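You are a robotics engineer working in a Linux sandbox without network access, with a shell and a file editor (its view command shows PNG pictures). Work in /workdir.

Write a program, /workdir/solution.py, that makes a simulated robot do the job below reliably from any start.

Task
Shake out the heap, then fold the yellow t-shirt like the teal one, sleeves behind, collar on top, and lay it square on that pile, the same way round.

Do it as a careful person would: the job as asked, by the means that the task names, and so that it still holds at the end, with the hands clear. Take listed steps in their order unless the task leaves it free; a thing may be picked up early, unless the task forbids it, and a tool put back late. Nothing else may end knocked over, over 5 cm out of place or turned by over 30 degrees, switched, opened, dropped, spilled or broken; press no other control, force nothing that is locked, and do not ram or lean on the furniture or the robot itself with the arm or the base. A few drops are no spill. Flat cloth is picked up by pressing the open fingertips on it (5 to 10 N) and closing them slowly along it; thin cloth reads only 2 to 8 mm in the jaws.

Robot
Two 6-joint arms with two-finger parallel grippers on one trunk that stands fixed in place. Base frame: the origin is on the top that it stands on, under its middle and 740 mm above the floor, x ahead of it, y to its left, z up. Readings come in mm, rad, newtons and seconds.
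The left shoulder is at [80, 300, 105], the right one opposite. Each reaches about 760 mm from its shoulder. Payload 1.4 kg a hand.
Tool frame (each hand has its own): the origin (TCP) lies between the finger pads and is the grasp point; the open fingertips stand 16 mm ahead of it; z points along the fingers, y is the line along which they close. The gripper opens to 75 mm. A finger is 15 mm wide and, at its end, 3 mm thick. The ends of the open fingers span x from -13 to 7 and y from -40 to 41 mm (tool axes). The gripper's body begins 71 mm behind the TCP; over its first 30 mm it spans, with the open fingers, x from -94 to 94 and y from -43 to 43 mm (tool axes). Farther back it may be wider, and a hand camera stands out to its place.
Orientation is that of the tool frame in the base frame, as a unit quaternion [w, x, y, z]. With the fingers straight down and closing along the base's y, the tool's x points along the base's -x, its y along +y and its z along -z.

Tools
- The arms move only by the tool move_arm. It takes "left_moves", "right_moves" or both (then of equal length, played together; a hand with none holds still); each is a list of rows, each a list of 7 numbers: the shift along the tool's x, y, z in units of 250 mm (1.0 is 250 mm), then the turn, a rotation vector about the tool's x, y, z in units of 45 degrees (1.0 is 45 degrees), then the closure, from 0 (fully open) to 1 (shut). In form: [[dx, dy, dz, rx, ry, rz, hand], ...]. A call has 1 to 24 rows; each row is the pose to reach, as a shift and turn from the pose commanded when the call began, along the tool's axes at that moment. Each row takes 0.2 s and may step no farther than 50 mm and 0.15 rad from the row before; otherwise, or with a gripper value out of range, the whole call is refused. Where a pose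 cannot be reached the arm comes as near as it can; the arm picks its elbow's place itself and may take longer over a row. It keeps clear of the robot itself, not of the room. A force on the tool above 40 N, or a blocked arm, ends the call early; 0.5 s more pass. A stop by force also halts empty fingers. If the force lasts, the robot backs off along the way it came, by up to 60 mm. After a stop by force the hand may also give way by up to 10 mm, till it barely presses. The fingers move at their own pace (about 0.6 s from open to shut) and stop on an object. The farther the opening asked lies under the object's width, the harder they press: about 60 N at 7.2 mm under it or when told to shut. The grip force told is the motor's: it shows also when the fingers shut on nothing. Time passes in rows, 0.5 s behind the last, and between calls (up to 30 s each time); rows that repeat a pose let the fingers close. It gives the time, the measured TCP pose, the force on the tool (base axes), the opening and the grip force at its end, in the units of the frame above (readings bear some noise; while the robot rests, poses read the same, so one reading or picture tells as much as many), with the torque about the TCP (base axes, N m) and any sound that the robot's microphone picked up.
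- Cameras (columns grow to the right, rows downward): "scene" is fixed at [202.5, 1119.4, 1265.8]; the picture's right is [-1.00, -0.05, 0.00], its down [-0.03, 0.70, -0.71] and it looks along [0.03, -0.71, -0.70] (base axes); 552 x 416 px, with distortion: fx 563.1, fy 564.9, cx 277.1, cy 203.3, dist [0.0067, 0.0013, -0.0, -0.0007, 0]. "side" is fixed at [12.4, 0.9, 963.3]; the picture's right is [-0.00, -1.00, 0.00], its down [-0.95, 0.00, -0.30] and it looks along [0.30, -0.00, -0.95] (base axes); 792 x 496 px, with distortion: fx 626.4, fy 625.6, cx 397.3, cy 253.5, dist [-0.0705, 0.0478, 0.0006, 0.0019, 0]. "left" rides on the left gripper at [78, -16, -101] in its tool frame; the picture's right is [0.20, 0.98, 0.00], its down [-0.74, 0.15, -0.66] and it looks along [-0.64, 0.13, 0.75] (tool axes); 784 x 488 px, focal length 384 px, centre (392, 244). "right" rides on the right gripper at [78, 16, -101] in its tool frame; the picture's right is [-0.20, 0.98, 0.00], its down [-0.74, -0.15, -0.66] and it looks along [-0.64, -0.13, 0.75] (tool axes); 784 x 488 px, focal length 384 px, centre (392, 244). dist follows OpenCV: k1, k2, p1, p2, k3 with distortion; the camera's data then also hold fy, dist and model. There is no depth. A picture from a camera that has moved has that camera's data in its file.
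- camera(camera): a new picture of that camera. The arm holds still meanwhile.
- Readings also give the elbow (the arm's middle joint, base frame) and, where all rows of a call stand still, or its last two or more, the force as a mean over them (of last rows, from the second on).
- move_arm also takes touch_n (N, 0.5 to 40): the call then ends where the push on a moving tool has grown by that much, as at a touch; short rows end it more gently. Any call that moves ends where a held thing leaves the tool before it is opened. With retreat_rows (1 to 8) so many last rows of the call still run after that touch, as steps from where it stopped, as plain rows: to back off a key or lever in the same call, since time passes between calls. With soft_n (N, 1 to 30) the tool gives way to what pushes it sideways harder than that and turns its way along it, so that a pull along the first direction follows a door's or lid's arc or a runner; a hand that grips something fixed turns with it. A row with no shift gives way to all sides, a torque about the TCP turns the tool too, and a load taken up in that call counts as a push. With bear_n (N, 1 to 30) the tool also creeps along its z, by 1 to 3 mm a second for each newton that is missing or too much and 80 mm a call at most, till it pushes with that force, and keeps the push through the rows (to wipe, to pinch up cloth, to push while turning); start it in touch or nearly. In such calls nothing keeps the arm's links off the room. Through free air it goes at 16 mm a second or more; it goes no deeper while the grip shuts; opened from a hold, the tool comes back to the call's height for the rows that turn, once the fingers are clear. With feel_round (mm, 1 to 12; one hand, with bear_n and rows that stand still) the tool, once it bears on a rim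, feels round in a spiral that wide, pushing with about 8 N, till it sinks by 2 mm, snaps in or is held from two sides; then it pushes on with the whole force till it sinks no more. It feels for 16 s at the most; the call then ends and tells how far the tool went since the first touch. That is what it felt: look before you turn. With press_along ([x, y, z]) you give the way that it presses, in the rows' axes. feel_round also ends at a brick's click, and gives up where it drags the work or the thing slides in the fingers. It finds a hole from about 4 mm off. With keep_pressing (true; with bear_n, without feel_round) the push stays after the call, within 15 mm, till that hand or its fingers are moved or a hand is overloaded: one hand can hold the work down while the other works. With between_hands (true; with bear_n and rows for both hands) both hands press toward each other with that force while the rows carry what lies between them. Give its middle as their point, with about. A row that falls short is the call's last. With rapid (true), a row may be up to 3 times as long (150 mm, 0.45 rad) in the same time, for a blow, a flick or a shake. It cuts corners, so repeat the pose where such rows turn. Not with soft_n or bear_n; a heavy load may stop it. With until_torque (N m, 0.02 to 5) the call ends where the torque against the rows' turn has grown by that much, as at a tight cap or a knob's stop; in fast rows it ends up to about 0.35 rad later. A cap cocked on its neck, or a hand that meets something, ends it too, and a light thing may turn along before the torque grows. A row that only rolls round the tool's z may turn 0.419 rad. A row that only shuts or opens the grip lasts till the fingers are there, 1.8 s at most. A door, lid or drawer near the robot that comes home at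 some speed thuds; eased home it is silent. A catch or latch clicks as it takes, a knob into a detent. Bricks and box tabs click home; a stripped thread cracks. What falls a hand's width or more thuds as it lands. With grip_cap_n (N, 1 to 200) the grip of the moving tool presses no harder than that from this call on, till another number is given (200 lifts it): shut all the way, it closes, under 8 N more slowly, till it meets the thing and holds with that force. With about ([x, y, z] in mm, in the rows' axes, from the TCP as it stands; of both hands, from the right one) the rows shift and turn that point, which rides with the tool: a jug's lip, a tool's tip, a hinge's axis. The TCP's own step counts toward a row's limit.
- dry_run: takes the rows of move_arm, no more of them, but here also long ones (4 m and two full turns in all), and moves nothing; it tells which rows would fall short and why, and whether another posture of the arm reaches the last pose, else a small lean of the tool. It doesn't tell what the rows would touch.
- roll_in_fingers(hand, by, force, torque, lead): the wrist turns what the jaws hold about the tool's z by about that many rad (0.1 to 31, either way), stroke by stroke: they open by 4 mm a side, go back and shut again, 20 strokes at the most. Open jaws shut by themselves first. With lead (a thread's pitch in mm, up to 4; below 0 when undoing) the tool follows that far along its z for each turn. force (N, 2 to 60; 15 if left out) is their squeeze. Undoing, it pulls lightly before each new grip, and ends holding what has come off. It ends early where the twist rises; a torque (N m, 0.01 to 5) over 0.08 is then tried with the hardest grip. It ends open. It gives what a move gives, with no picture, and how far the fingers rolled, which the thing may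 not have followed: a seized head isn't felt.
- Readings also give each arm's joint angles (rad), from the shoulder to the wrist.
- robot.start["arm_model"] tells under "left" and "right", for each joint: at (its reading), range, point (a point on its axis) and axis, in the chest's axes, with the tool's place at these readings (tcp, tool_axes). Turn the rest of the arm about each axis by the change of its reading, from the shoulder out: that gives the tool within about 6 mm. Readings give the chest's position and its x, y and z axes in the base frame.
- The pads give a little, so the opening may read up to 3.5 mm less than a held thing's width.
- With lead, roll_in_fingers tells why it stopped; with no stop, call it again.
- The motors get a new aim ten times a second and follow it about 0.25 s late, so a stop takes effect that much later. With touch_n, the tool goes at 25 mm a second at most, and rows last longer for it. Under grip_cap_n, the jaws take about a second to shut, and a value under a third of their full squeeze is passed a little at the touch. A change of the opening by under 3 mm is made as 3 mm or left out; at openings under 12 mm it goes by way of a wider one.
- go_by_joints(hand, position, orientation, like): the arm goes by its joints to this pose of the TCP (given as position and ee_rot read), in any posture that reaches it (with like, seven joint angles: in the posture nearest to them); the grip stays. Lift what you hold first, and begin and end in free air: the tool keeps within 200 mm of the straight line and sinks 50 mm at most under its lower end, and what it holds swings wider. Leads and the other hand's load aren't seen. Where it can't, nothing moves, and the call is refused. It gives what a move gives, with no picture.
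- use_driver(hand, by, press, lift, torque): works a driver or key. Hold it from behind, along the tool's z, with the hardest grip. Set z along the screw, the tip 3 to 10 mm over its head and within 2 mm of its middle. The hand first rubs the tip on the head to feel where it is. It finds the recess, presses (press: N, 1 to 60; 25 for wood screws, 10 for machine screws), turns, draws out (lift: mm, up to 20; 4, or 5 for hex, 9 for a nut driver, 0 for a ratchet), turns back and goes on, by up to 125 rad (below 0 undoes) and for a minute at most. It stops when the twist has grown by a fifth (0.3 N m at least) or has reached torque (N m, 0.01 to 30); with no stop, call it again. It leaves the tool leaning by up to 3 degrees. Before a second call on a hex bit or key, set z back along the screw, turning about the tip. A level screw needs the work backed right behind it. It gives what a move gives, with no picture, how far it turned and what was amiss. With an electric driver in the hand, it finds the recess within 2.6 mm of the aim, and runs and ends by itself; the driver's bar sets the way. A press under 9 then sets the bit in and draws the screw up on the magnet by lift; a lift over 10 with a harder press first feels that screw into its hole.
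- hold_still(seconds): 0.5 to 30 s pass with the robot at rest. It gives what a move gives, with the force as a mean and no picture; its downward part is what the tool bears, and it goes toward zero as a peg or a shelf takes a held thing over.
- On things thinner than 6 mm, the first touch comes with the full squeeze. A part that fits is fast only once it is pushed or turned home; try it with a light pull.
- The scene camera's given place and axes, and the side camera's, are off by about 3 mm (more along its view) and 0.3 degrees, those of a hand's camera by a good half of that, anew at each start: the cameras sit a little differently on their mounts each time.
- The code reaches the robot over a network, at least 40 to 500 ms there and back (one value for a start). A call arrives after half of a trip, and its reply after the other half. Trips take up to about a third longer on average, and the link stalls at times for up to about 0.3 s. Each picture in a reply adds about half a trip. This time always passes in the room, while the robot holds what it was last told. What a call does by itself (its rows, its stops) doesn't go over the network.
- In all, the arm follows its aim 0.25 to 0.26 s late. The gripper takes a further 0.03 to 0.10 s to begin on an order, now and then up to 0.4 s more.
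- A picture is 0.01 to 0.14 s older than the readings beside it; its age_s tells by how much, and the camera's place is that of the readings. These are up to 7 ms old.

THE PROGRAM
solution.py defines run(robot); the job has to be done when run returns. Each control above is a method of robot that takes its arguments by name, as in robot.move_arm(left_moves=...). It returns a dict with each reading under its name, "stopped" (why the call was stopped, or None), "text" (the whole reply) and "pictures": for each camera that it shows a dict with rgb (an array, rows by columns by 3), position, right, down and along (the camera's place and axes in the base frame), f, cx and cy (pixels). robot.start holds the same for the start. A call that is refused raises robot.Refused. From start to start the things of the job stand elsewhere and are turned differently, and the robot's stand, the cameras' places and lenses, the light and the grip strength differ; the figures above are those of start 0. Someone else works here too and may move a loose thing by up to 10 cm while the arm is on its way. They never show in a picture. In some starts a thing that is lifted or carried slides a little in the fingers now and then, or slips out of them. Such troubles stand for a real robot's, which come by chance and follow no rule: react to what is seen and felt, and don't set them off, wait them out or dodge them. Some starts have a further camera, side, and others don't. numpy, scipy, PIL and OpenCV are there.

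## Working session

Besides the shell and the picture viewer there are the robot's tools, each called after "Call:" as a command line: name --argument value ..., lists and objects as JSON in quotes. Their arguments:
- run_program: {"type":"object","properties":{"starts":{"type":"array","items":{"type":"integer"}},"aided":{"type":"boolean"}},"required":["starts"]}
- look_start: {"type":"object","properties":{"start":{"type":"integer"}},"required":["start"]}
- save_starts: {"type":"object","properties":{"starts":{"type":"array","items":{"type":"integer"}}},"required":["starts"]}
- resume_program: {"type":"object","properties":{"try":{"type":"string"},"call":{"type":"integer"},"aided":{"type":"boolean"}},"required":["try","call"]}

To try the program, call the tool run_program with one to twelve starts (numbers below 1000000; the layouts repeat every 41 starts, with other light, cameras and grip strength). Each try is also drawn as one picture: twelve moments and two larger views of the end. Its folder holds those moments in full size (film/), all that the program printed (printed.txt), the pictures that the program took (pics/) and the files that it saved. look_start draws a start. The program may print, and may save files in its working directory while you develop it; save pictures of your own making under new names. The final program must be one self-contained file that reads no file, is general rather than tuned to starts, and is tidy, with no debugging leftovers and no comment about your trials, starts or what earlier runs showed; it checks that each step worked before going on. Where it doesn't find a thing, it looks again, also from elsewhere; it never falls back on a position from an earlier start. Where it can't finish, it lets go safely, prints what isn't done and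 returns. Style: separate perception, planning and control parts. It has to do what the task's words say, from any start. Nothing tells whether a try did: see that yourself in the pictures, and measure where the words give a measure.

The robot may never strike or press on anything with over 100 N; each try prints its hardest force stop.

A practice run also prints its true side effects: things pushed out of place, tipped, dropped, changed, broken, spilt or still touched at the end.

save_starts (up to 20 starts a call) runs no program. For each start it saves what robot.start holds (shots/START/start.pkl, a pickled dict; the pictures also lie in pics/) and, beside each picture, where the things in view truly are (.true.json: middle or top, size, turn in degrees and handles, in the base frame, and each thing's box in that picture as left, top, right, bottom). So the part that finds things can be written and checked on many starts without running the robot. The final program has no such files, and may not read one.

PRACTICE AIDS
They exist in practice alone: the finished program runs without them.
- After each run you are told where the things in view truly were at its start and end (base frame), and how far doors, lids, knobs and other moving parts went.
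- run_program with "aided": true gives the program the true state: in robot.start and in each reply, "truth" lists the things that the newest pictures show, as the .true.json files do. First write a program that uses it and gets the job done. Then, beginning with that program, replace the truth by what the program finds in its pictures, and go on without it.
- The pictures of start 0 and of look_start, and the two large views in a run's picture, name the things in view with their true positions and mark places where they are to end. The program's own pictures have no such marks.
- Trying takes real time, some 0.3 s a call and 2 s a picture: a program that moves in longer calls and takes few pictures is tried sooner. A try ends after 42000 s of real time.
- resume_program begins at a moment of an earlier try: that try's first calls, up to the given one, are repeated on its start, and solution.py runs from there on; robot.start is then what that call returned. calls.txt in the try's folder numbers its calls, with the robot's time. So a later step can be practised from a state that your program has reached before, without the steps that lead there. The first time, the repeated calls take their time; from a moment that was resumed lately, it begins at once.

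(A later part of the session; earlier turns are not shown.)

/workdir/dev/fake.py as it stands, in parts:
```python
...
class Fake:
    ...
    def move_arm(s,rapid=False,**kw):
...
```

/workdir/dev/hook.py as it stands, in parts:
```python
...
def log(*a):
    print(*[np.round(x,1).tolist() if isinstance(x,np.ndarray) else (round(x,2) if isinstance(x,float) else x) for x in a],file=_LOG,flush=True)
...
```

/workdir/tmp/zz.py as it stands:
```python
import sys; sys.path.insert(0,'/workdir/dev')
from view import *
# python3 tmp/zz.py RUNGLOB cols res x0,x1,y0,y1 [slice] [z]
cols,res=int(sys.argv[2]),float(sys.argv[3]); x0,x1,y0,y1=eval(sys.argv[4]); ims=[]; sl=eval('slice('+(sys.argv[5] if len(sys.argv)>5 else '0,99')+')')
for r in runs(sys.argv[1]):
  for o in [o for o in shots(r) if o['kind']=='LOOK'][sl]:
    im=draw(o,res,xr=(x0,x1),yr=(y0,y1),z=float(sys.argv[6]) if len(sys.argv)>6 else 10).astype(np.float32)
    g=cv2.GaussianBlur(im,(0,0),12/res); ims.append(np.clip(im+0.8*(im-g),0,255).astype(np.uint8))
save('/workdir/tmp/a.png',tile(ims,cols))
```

Call:
resume_program --try "023_start25" --call 42 --aided true

```text
start 25: the program ran to its end; ended at 210 s after 47 calls; force stops 0; side effects: none; picture: runs/026_start25/film.png
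truly, at the start (base frame, mm): yellow t-shirt middle [333.0, -221.0, 32.0], its own corners (two of the hem, then the upper outer ends) [[254.0, -225.0, 1.0], [326.0, -216.0, 1.0], [382.0, -319.0, 1.0], [278.0, -144.0, 1.0]], the middle of its top edge [417.0, -243.0, 5.0], 20% lying open; folded teal t-shirt middle [260.0, 313.0, 31.0], turned 97.0 degrees; folded red t-shirt middle [260.0, 306.0, 10.0], turned 94.0 degrees
truly, at the end (base frame, mm): yellow t-shirt middle [293.0, 28.0, 23.0], its own corners (two of the hem, then the upper outer ends) [[174.0, -37.0, 2.0], [251.0, 154.0, 4.0], [227.0, 96.0, 32.0], [288.0, -88.0, 6.0]], the middle of its top edge [415.0, 74.0, 2.0], 32% lying open
Not done: the yellow t-shirt is folded but not on the pile (the attempts are used up).
```

```bash
cd /workdir; cat > tmp/lg.sh <<'E'
#!/bin/bash
# the log of a try without the plain transit moves
grep -vE "go_by|^LOOK|real [0-9] move_arm.*\] $" $1/log.txt | sed -e 's/ real [0-9]* move_arm n=[0-9]*//' -e 's/ t=None//' | uniq -f1 | cut -c1-${2:-190}
E
chmod +x tmp/lg.sh; tmp/lg.sh runs/026_start25; python3 tmp/zz.py "026*" 3 1.3 "100,580,-240,450"
```

```text
#4 cam side open=0.93 top=23.0 own=[[135, -136, 17], [157, 157, 13], [505, 171, 20], [484, -186, 17]] neck=[549, -7, -26]
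fit BODY 0.81 [143.1, 15.8] -3
PLAN side True {'left': ([508.0, 188.0], -37, 16)}
#6 cam side open=0.93 top=23.0 own=[[135, -136, 17], [157, 157, 13], [505, 171, 20], [484, -186, 17]] neck=[549, -7, -26]
#7 t=115.2 | l [497, 177, 30] gap 2.9/56 F [-6, 2, -2] 
pinch True [2.9]
#8 t=118.7 | l [506, 40, 36] gap 2.9/56 F [-4, 2, -1] 
follow True [2.9]
#9 t=120.6 | l [509, 10, 96] gap 31.7/0 F [-2, 1, -2] 
#11 cam side open=0.76 top=37.0 own=[[137, -129, 17], [206, 138, 11], [517, 11, 17], [484, -187, 17]] neck=[547, -12, -33]
profile [149.1, 22.1] -5 [(116, -160), (93, -159), (101, -159), (106, -196), (108, -179)]
PLAN side True {'right': ([487.0, -196.0], 29, 16)}
#13 cam side open=0.76 top=37.0 own=[[137, -129, 17], [206, 138, 11], [517, 11, 17], [484, -187, 17]] neck=[547, -12, -33]
#14 t=131.8 | r [477, -181, 22] gap 2.2/56 F [-1, 0, 0] 
pinch True [2.2]
#15 t=135.4 | r [502, -62, 36] gap 1.8/56 F [-1, -1, 0] 
follow True [1.8]
#16 t=137.4 | r [513, -37, 99] gap 30.6/0 F [0, -1, -3] 
#18 cam side open=0.59 top=37.0 own=[[140, -78, 6], [206, 137, 11], [520, 14, 17], [502, -24, 16]] neck=[546, -9, -35]
profile [151.5, 26.0] -5 [(115, -126), (87, -121), (97, -114), (102, -109), (104, -110)]
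box mid [351.0, -1.0] up -1 L 405 W 213 over 33
PLAN half True {'left': ([169.0, 109.0], -126, 28), 'right': ([157.0, -91.0], 124, 28)}
#21 cam side open=0.59 top=37.0 own=[[140, -78, 6], [206, 137, 11], [520, 14, 17], [502, -24, 16]] neck=[546, -9, -35]
#22 t=151.6 | l [169, 108, 29] gap 2.2/35 F [0, 0, -1] | r [161, -88, 28] gap 1.4/56 F [0, 0, -2] 
pinch True [2.2, 1.4]
#23 t=155.0 | l [499, 93, 50] gap 2.2/34 F [-4, 1, 0] | r [493, -106, 49] gap 1.1/56 F [-3, -1, -1] 
follow True [2.2, 1.1]
#24 t=157.0 | l [528, 105, 106] gap 31.0/0 F [-2, 0, -1] | r [522, -119, 107] gap 29.9/0 F [-1, 0, -1] 
#28 cam side open=0.35 top=53.0 own=[[496, -72, 24], [497, 136, 2], [502, 11, 13], [497, -18, 10]] neck=[549, -6, -29]
box mid [443.0, 10.0] up -1 L 216 W 243 over 8
#30 t=171.7 | l [230, 143, 118] gap 0.0/44 F [0, -1, -1] | r [197, -52, 115] gap 0.0/43 F [-1, 0, -2] 
#33 cam side open=0.38 top=50.0 own=[[400, -1, 24], [328, 193, 2], [379, 77, 12], [385, 48, 9]] neck=[450, 85, 2]
box mid [340.0, 58.0] up 16 L 247 W 243 over 12
#36 cam side open=0.38 top=50.0 own=[[400, -1, 24], [328, 193, 2], [379, 77, 12], [385, 48, 9]] neck=[450, 85, 2]
fit FOLDED 0.71 [584.9, 330.6] -178
pile mid [269.0, 322.0] up -178 L 229 W 189 over 0
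PLAN lift True {'left': ([427.0, 84.0], 81, 9)}
#39 cam side open=0.38 top=50.0 own=[[400, -1, 24], [328, 193, 2], [379, 77, 12], [385, 48, 9]] neck=[450, 85, 2]
#40 t=197.0 | l [426, 83, 28] gap 2.9/17 F [1, 0, 0] 
pinch True [2.9]
#41 t=200.2 | l [280, 42, 290] gap 2.9/16 F [-2, 1, -3] 
follow True [2.9]
#42 cam scene open=0.21 top=285.0 own=[[175, -37, 2], [255, 152, 2], [215, 111, 49], [248, 1, 110]] neck=[289, 47, 280]
DROPPED
#43 t=202.9 | l [390, 69, 94] gap 2.9/17 F [-1, -1, 1] 
#44 t=204.9 | l [364, 74, 156] gap 31.7/0 F [-2, 1, -2] 
#47 cam side open=0.32 top=73.0 own=[[174, -37, 2], [251, 154, 4], [227, 96, 32], [288, -88, 6]] neck=[415, 74, 2]
box mid [293.0, 30.0] up -170 L 227 W 217 over 15
```

View /workdir/tmp/a.png

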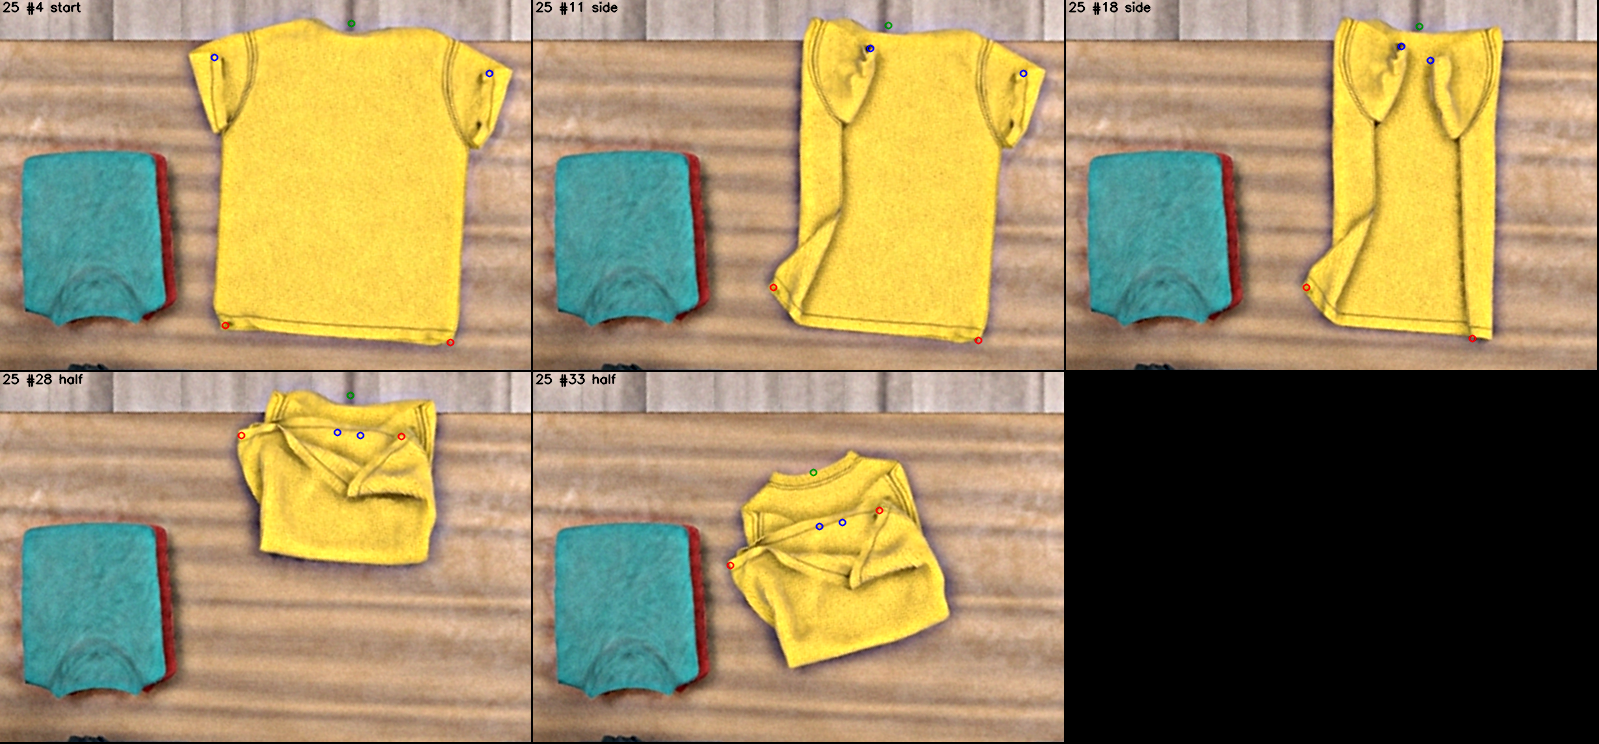

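```bash
cd /workdir; wc -l src/*.py dev/*.py tmp/*.py; cat src/00_head.py src/10_vision.py src/15_shirt.py
```

```text
    51 src/00_head.py
    89 src/10_vision.py
   260 src/15_shirt.py
   182 src/20_arms.py
   230 src/30_plans.py
   223 src/40_control.py
   134 src/50_job.py
    59 dev/ctl0.py
    18 dev/data.py
    23 dev/drylib.py
    20 dev/e1.py
    10 dev/e10.py
    57 dev/e11.py
    71 dev/e12.py
    11 dev/e13.py
     2 dev/e14.py
    26 dev/e2.py
    32 dev/e3.py
    32 dev/e4.py
    38 dev/e5.py
    17 dev/e6.py
    16 dev/e7.py
    14 dev/e8.py
    20 dev/e9.py
    41 dev/fake.py
    75 dev/hook.py
    31 dev/kin.py
     3 dev/lib.py
     1 dev/piles.py
   176 dev/prim.py
    23 dev/show.py
     6 dev/steps.py
    40 dev/util.py
    16 dev/v1.py
    31 dev/view.py
    10 tmp/k1.py
   510 tmp/keep.py
   511 tmp/s2.py
    10 tmp/t1.py
     7 tmp/t2.py
    14 tmp/t3.py
     9 tmp/z.py
     9 tmp/zz.py
  3158 total
"""Shake out a crumpled t-shirt, fold it like the ones on the pile and lay it on that pile.

Units are mm, rad and N in the robot's base frame, unless a name says otherwise.
"""
from dataclasses import dataclass, field, replace
from functools import cached_property
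from itertools import groupby, product

import cv2
import numpy as np
from scipy import ndimage
from scipy.spatial import cKDTree
from scipy.spatial.transform import Rotation

cv2.setNumThreads(1)

HANDS = ("left", "right")
SIDE = {"left": 1, "right": -1}
AHEAD, LEFTWARD = np.array([1.0, 0.0]), np.array([0.0, 1.0])
TABLE_END = 530.0
PILE_HEIGHT = 42.0
deg = np.radians


class GiveUp(Exception):
    """The job can't be finished; the message tells why."""


def unit(v):
    v = np.asarray(v, float)
    return v / max(np.linalg.norm(v), 1e-9)


def heading(v):
    return float(np.arctan2(v[1], v[0]))


def direction(angle):
    return np.array([np.cos(angle), np.sin(angle)])


def left_of(v):
    return np.array([-v[1], v[0]], float)


def wrap(angle):
    return (angle + np.pi) % (2 * np.pi) - np.pi


def at_height(xy, z):
    return np.array([xy[0], xy[1], z], float)


# ----------------------------------------------------------------------------------------------
# Perception: cameras and colours
# ----------------------------------------------------------------------------------------------

def project(picture, points):
    """Pixels of points in the base frame; those behind the camera land far outside."""
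    offset = np.asarray(points, float) - picture["position"]
    depth = offset @ picture["along"]
    x, y = (offset @ picture[axis] / np.maximum(depth, 1.0) for axis in ("right", "down"))
    hidden = (depth <= 1.0) | (x * x + y * y > 2.0)
    if picture.get("dist") is not None:
        k1, k2, p1, p2, k3 = picture["dist"]
        r2 = x * x + y * y
        gain = 1 + r2 * (k1 + r2 * (k2 + r2 * k3))
        x, y = (x * gain + 2 * p1 * x * y + p2 * (r2 + 2 * x * x),
                y * gain + 2 * p2 * x * y + p1 * (r2 + 2 * y * y))
    pixels = np.stack([picture["f"] * x + picture["cx"], picture.get("fy", picture["f"]) * y + picture["cy"]], -1)
    pixels[hidden] = -1e4
    return pixels


class Map:
    """A grid over the table as seen from above: rows run along -x and columns along -y."""

    FAR, NEAR, LEFT, RIGHT, CELL = 600.0, 0.0, 760.0, -520.0, 1.5
    SHAPE = (int((FAR - NEAR) / CELL), int((LEFT - RIGHT) / CELL))

    @classmethod
    def points(cls, cells):
        """Base x, y of (row, column) pairs."""
        return np.array([cls.FAR, cls.LEFT]) - cls.CELL * np.asarray(cells, float)

    @classmethod
    def cells(cls, points):
        return (np.array([cls.FAR, cls.LEFT]) - np.asarray(points, float)[..., :2]) / cls.CELL

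    @classmethod
    def read(cls, layer, points):
        """The values of a layer of the map at these points."""
        cells = np.moveaxis(cls.cells(np.atleast_2d(points)), -1, 0)
        return ndimage.map_coordinates(layer.astype(np.float32), cells, order=1)

    @classmethod
    def grid(cls):
        return cls.points(np.moveaxis(np.indices(cls.SHAPE), 0, -1))

    @classmethod
    def draw(cls, picture, height):
        """The picture laid on the level plane at this height, and which cells it covers."""
        pixels = project(picture, np.dstack([cls.grid(), np.full(cls.SHAPE, height)])).astype(np.float32)
        rgb = cv2.remap(picture["rgb"], pixels[..., 0], pixels[..., 1], cv2.INTER_CUBIC)
        rows, columns = picture["rgb"].shape[:2]
        return rgb, np.all((pixels >= 1) & (pixels <= [columns - 2, rows - 2]), axis=-1)


def chroma(rgb):
    """Log ratios red/green and green/blue, which hardly change with light and shade."""
    log = np.log(cv2.GaussianBlur(rgb.astype(np.float32), (0, 0), 0.8) + 4.0)
    return log[..., 0] - log[..., 1], log[..., 1] - log[..., 2]


def is_yellow(rgb):
    red, yellow = chroma(rgb)
    return (yellow - 0.6 * red > 0.46) & (red > -0.15)


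def is_teal(rgb):
    red, yellow = chroma(rgb)
    return (red < -0.25) & (np.abs(yellow) < 0.35)


def is_blue(rgb):
    return chroma(rgb)[1] < -0.3


def dark_lines(rgb):
    """How strongly each cell lies on a thin dark line, such as a seam."""
    log = np.log(rgb[..., :2].astype(np.float32).sum(-1) + 4.0)
    rr, rc, cc = (ndimage.gaussian_filter(log, 1.0, order=order) for order in ((2, 0), (1, 1), (0, 2)))
    return (rr + cc) / 2 + np.hypot((rr - cc) / 2, rc)


def largest_part(mask):
    labels, count = ndimage.label(mask)
    if count == 0:
        return mask
    return labels == 1 + np.argmax(np.bincount(labels.ravel())[1:])


# ----------------------------------------------------------------------------------------------
# Perception: outlines and the shirt's pattern
# ----------------------------------------------------------------------------------------------

@dataclass
class Outline:
    """Evenly spaced points of a rim, with their outward normals."""

    points: np.ndarray
    normals: np.ndarray

    @classmethod
    def of_polygon(cls, polygon, spacing=4.0):
        polygon = np.asarray(polygon, float)
        if cv2.contourArea(polygon.astype(np.float32), True) < 0:
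            polygon = polygon[::-1]
        closed = np.vstack([polygon, polygon[:1]])
        way = np.r_[0, np.cumsum(np.linalg.norm(np.diff(closed, axis=0), axis=1))]
        points = np.stack([np.interp(np.arange(0, way[-1], spacing), way, closed[:, k]) for k in range(2)], -1)
        along = np.roll(points, -2, 0) - np.roll(points, 2, 0)
        return cls(points, along[:, ::-1] * [1, -1] / np.maximum(np.linalg.norm(along, axis=1, keepdims=True), 1e-6))

    @classmethod
    def of_half(cls, half):
        """The outline that is made of this half and its mirror image."""
        return cls.of_polygon(np.vstack([half, np.array(half)[::-1] * [1, -1]]))

    @classmethod
    def of_mask(cls, mask):
        contours = cv2.findContours(mask.astype(np.uint8), cv2.RETR_EXTERNAL, cv2.CHAIN_APPROX_NONE)[0]
        cells = max(contours, key=len)[:, 0, ::-1].astype(float)
        return cls.of_polygon(Map.points(ndimage.gaussian_filter1d(cells, 1.5, axis=0, mode="wrap")))

    def where(self, test):
        """The part whose two coordinates pass the test."""
        chosen = test(*self.points.T)
        return Outline(self.points[chosen], self.normals[chosen])


class Cut:
    """The flat shirt's pattern: u runs from the hem's middle to the collar, v to the left."""

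    HALF_WIDTH, LENGTH, HEM_SEAM = 160.0, 436.0, 15.0
    FOLDED_LENGTH, FOLDED_WIDTH = 229.0, 189.0
    HEM_CORNER, ARMPIT, SHOULDER = (0.0, HALF_WIDTH), (257.0, HALF_WIDTH), (401.0, 134.0)
    CUFF_LOW, CUFF_TOP = (247.0, 199.0), (331.0, 248.0)
    NECK = [(429.0, 60.0), (LENGTH, 52.0), (426.0, 37.0)]
    WHOLE = Outline.of_half([HEM_CORNER, ARMPIT, CUFF_LOW, CUFF_TOP, (368.0, 198.0), SHOULDER, *NECK])
    HEM = WHOLE.where(lambda u, v: u < 130)
    TOP = WHOLE.where(lambda u, v: u > 240)
    BODY = WHOLE.where(lambda u, v: (u < 235) | (np.abs(v) < 140))
    FOLDED = Outline.of_half([(LENGTH - FOLDED_LENGTH, FOLDED_WIDTH / 2), (414.0, FOLDED_WIDTH / 2), *NECK])


@dataclass
class Placing:
    """Where the pattern lies: a point (u, v) of it is at origin + axes @ (u, v)."""

    origin: np.ndarray
    axes: np.ndarray
    score: float = 0.0

    def at(self, point, side=1):
        return self.origin + (np.asarray(point, float) * [1, side]) @ self.axes.T

    @property
    def up(self):
        return unit(self.axes[:, 0])

    @property
    def across(self):
        return left_of(self.up)


class Matcher:
    """Fits parts of the pattern to a rim."""

    NORMAL_WEIGHT = 14.0

    def __init__(self, rim):
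        self.rim = rim
        self.tree = cKDTree(np.c_[rim.points, self.NORMAL_WEIGHT * rim.normals])

    def fit(self, part, stiffness=3.0):
        fits = [self.refine(guess, part, stiffness) for guess in self._guesses(part)]
        return max(fits, key=lambda placing: placing.score)

    def _guesses(self, part, cell=12.0, count=8):
        """Pairs of rim points that face the same way vote for where the pattern lies."""
        points, normals = part.points[::2], part.normals[::2]
        middle, found = points.mean(0), []
        for angle in np.radians(np.arange(0, 360, 6)):
            turn = np.array([direction(angle), left_of(direction(angle))]).T
            ours, theirs = np.nonzero(normals @ turn.T @ self.rim.normals.T > 0.94)
            if len(ours) == 0:
                continue
            cells = np.round((self.rim.points[theirs] - (points[ours] - middle) @ turn.T) / cell).astype(int)
            low = cells.min(0)
            votes = np.zeros(np.ptp(cells, axis=0) + 1)
            np.add.at(votes, tuple((cells - low).T), 1)
            votes = ndimage.gaussian_filter(votes, 0.7, mode="constant")
            best = np.unravel_index(np.argmax(votes), votes.shape)
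            found.append(Placing((best + low) * cell - turn @ middle, turn, votes[best]))
        return sorted(found, key=lambda placing: -placing.score)[:count]

    def misses(self, placing, part):
        """For each point of the part: how far off the rim is, and which point of it is nearest."""
        return self.tree.query(np.c_[placing.at(part.points), self.NORMAL_WEIGHT * part.normals @ placing.axes.T])

    def refine(self, placing, part, stiffness=3.0):
        """Slide, turn and slightly shear the pattern till the part lies on the rim."""
        middle = part.points.mean(0)
        spread = (part.points - middle) / 100.0
        values = np.r_[placing.at(middle), 100.0 * placing.axes.ravel()]
        rigid = np.vstack([0.3 * np.eye(6), stiffness * np.array([[0, 0, 1, 0, 0, -1], [0, 0, 0, 1, 1, 0]]) / 2 ** 0.5])
        for reach in (20, 20, 14, 14, 10, 10, 7, 7):
            misses, nearest = self.misses(placing, part)
            normals, targets = self.rim.normals[nearest], self.rim.points[nearest]
            weights = 1 / (1 + (misses / reach) ** 4)
            terms = np.c_[normals, normals[:, :1] * spread, normals[:, 1:] * spread] * weights[:, None]
            cos, sin = unit([values[2] + values[5], values[4] - values[3]])
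            scale = stiffness * np.array([0, 0, cos, -sin, sin, cos]) / 2 ** 0.5
            values = np.linalg.lstsq(
                np.vstack([terms, rigid, scale]),
                np.r_[np.sum(normals * targets, 1) * weights, 0.3 * values, 0, 0, 100.0 * stiffness * 2 ** 0.5],
                rcond=None)[0]
            axes = values[2:].reshape(2, 2) / 100.0
            placing = Placing(values[:2] - axes @ middle, axes)
        return replace(placing, score=float(np.mean(self.misses(placing, part)[0] < 9.0)))


@dataclass
class Box:
    """The rectangle of a folded shirt; `up` points to its collar."""

    middle: np.ndarray
    up: np.ndarray
    length: float
    width: float
    overhang: float = 0.0

    @property
    def across(self):
        return left_of(self.up)

    def at(self, along, across=0.0):
        return self.middle + along * self.up + across * self.across

    def offsets(self, other):
        """How far the middles of this box's four edges lie from the other's, across those edges."""
        shift = self.middle - other.middle
        return np.array([shift @ axis + sign * (ours - theirs) / 2 for sign in (1, -1) for axis, ours, theirs in
                         ((other.up, self.length, other.length), (other.across, self.width, other.width))])


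# ----------------------------------------------------------------------------------------------
# Perception: the cloth on the table
# ----------------------------------------------------------------------------------------------

class Cloth:
    """A shirt of one colour as one or more pictures show it, taken to lie at one height."""

    LEAST_AREA = 4000.0

    def __init__(self, pictures, colour, height):
        self.colour, self.height = colour, height
        views = [Map.draw(picture, height) for picture in pictures]
        self.rgb = views[-1][0]
        self.seen = np.any([seen for _, seen in views], axis=0)
        coloured = np.any([colour(rgb) & seen for rgb, seen in views], axis=0)
        self.mask = ndimage.binary_fill_holes(largest_part(ndimage.binary_opening(coloured, iterations=2)))
        self.points = Map.points(np.argwhere(self.mask))
        self.area = len(self.points) * Map.CELL ** 2

    @property
    def found(self):
        return self.area > self.LEAST_AREA

    @cached_property
    def rim(self):
        """The outline, without the stretches where the pictures end."""
        inside = ndimage.binary_erosion(self.seen, iterations=4, border_value=1)
        return Outline.of_mask(self.mask).where(lambda x, y: Map.read(inside, np.c_[x, y]) > 0.5)

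    @cached_property
    def matcher(self):
        return Matcher(self.rim)

    def has_moved(self, picture):
        """Whether a later picture shows this cloth where it was not; hidden parts don't count."""
        rgb, seen = Map.draw(picture, self.height)
        away = ndimage.distance_transform_edt(~self.mask) * Map.CELL
        fresh = self.colour(rgb) & seen & (away > 10) & (away < 110) & (Map.grid()[..., 0] < TABLE_END)
        return ndimage.binary_opening(fresh, iterations=2).sum() * Map.CELL ** 2 > 600

    def covers(self, points):
        return Map.read(self.mask, points) > 0.5

    def shows_print(self):
        return (is_blue(self.rgb) & self.mask).sum() * Map.CELL ** 2 > 700

    def shows_hem(self, placing):
        """Whether the hem's seam runs along the pattern's hem; a folded edge has none."""
        v, u = np.meshgrid(np.linspace(-125, 125, 50), np.arange(Cut.HEM_SEAM - 8, Cut.HEM_SEAM + 20, 1.0))
        lines = dark_lines(self.rgb)
        near, plain = (Map.read(lines, placing.at(np.dstack([u + shift, v]))).reshape(len(u), 10, 5).mean(2).max(0)
                       for shift in (0, 50))
        return np.mean(near > 1.8 * np.median(plain)) > 0.75

    def inward(self, point, radius=35.0):
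        """The way into the cloth from a point of its rim."""
        distances = np.linalg.norm(self.points - point, axis=1)
        return unit(self.points[distances < distances.min() + radius].mean(0) - point)

    def edge(self, near, inward):
        """Where a line through a place near the rim enters the cloth."""
        probe = near + np.arange(-40.0, 60.0)[:, None] * inward
        return probe[np.argmax(self.covers(probe))]

    def outermost(self, near, outward, radius=50.0):
        """Of the rim's points near a place, the one that lies farthest out."""
        distances = np.linalg.norm(self.rim.points - near, axis=1)
        points = self.rim.points[distances < distances.min() + radius]
        return points[np.argmax(points @ outward)]

    def corners(self):
        """The rim's corners, the sharpest first."""
        fill = Map.read(ndimage.gaussian_filter(self.mask.astype(np.float32), 22.0 / Map.CELL), self.rim.points)
        corners = []
        for point in self.rim.points[np.argsort(fill)][:len(fill) // 2]:
            if all(np.linalg.norm(point - other) > 70 for other in corners):
                corners.append(point)
        return corners

    def ends(self):
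        """The two points that lie farthest apart."""
        gaps = np.linalg.norm(self.rim.points[:, None] - self.rim.points, axis=-1)
        return self.rim.points[list(np.unravel_index(np.argmax(gaps), gaps.shape))]

    def box(self, up):
        """The rectangle round the cloth whose length runs about along `up`."""
        for reach in (0.5, 0.3):
            angles = wrap(4 * (np.arctan2(*self.rim.normals.T[::-1]) - heading(up))) / 4
            up = direction(heading(up) + np.median(angles[np.abs(angles) < reach]))
        edges, overhangs = [], []
        for outward, share in ((up, 95), (-up, 70), (left_of(up), 70), (-left_of(up), 70)):
            reaches = self.rim.points @ outward
            facing = (self.rim.normals @ outward > 0.7) & (reaches > np.median(self.points @ outward))
            edges.append(np.percentile(reaches[facing], share) if facing.any() else reaches.max())
            overhangs.append(reaches.max() - edges[-1])
        middle = (up * (edges[0] - edges[1]) + left_of(up) * (edges[2] - edges[3])) / 2
        return Box(middle, up, edges[0] + edges[1], edges[2] + edges[3], max(overhangs))

    def folded_box(self):
        """The rectangle of a neatly folded shirt, its collar found by the neck's notch; None if it isn't one."""
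        placing = self.matcher.fit(Cut.FOLDED, stiffness=12.0)
        middle = placing.at((Cut.LENGTH - Cut.FOLDED_LENGTH / 2, 0))
        return Box(middle, placing.up, Cut.FOLDED_LENGTH, Cut.FOLDED_WIDTH) if placing.score > 0.45 else None
```

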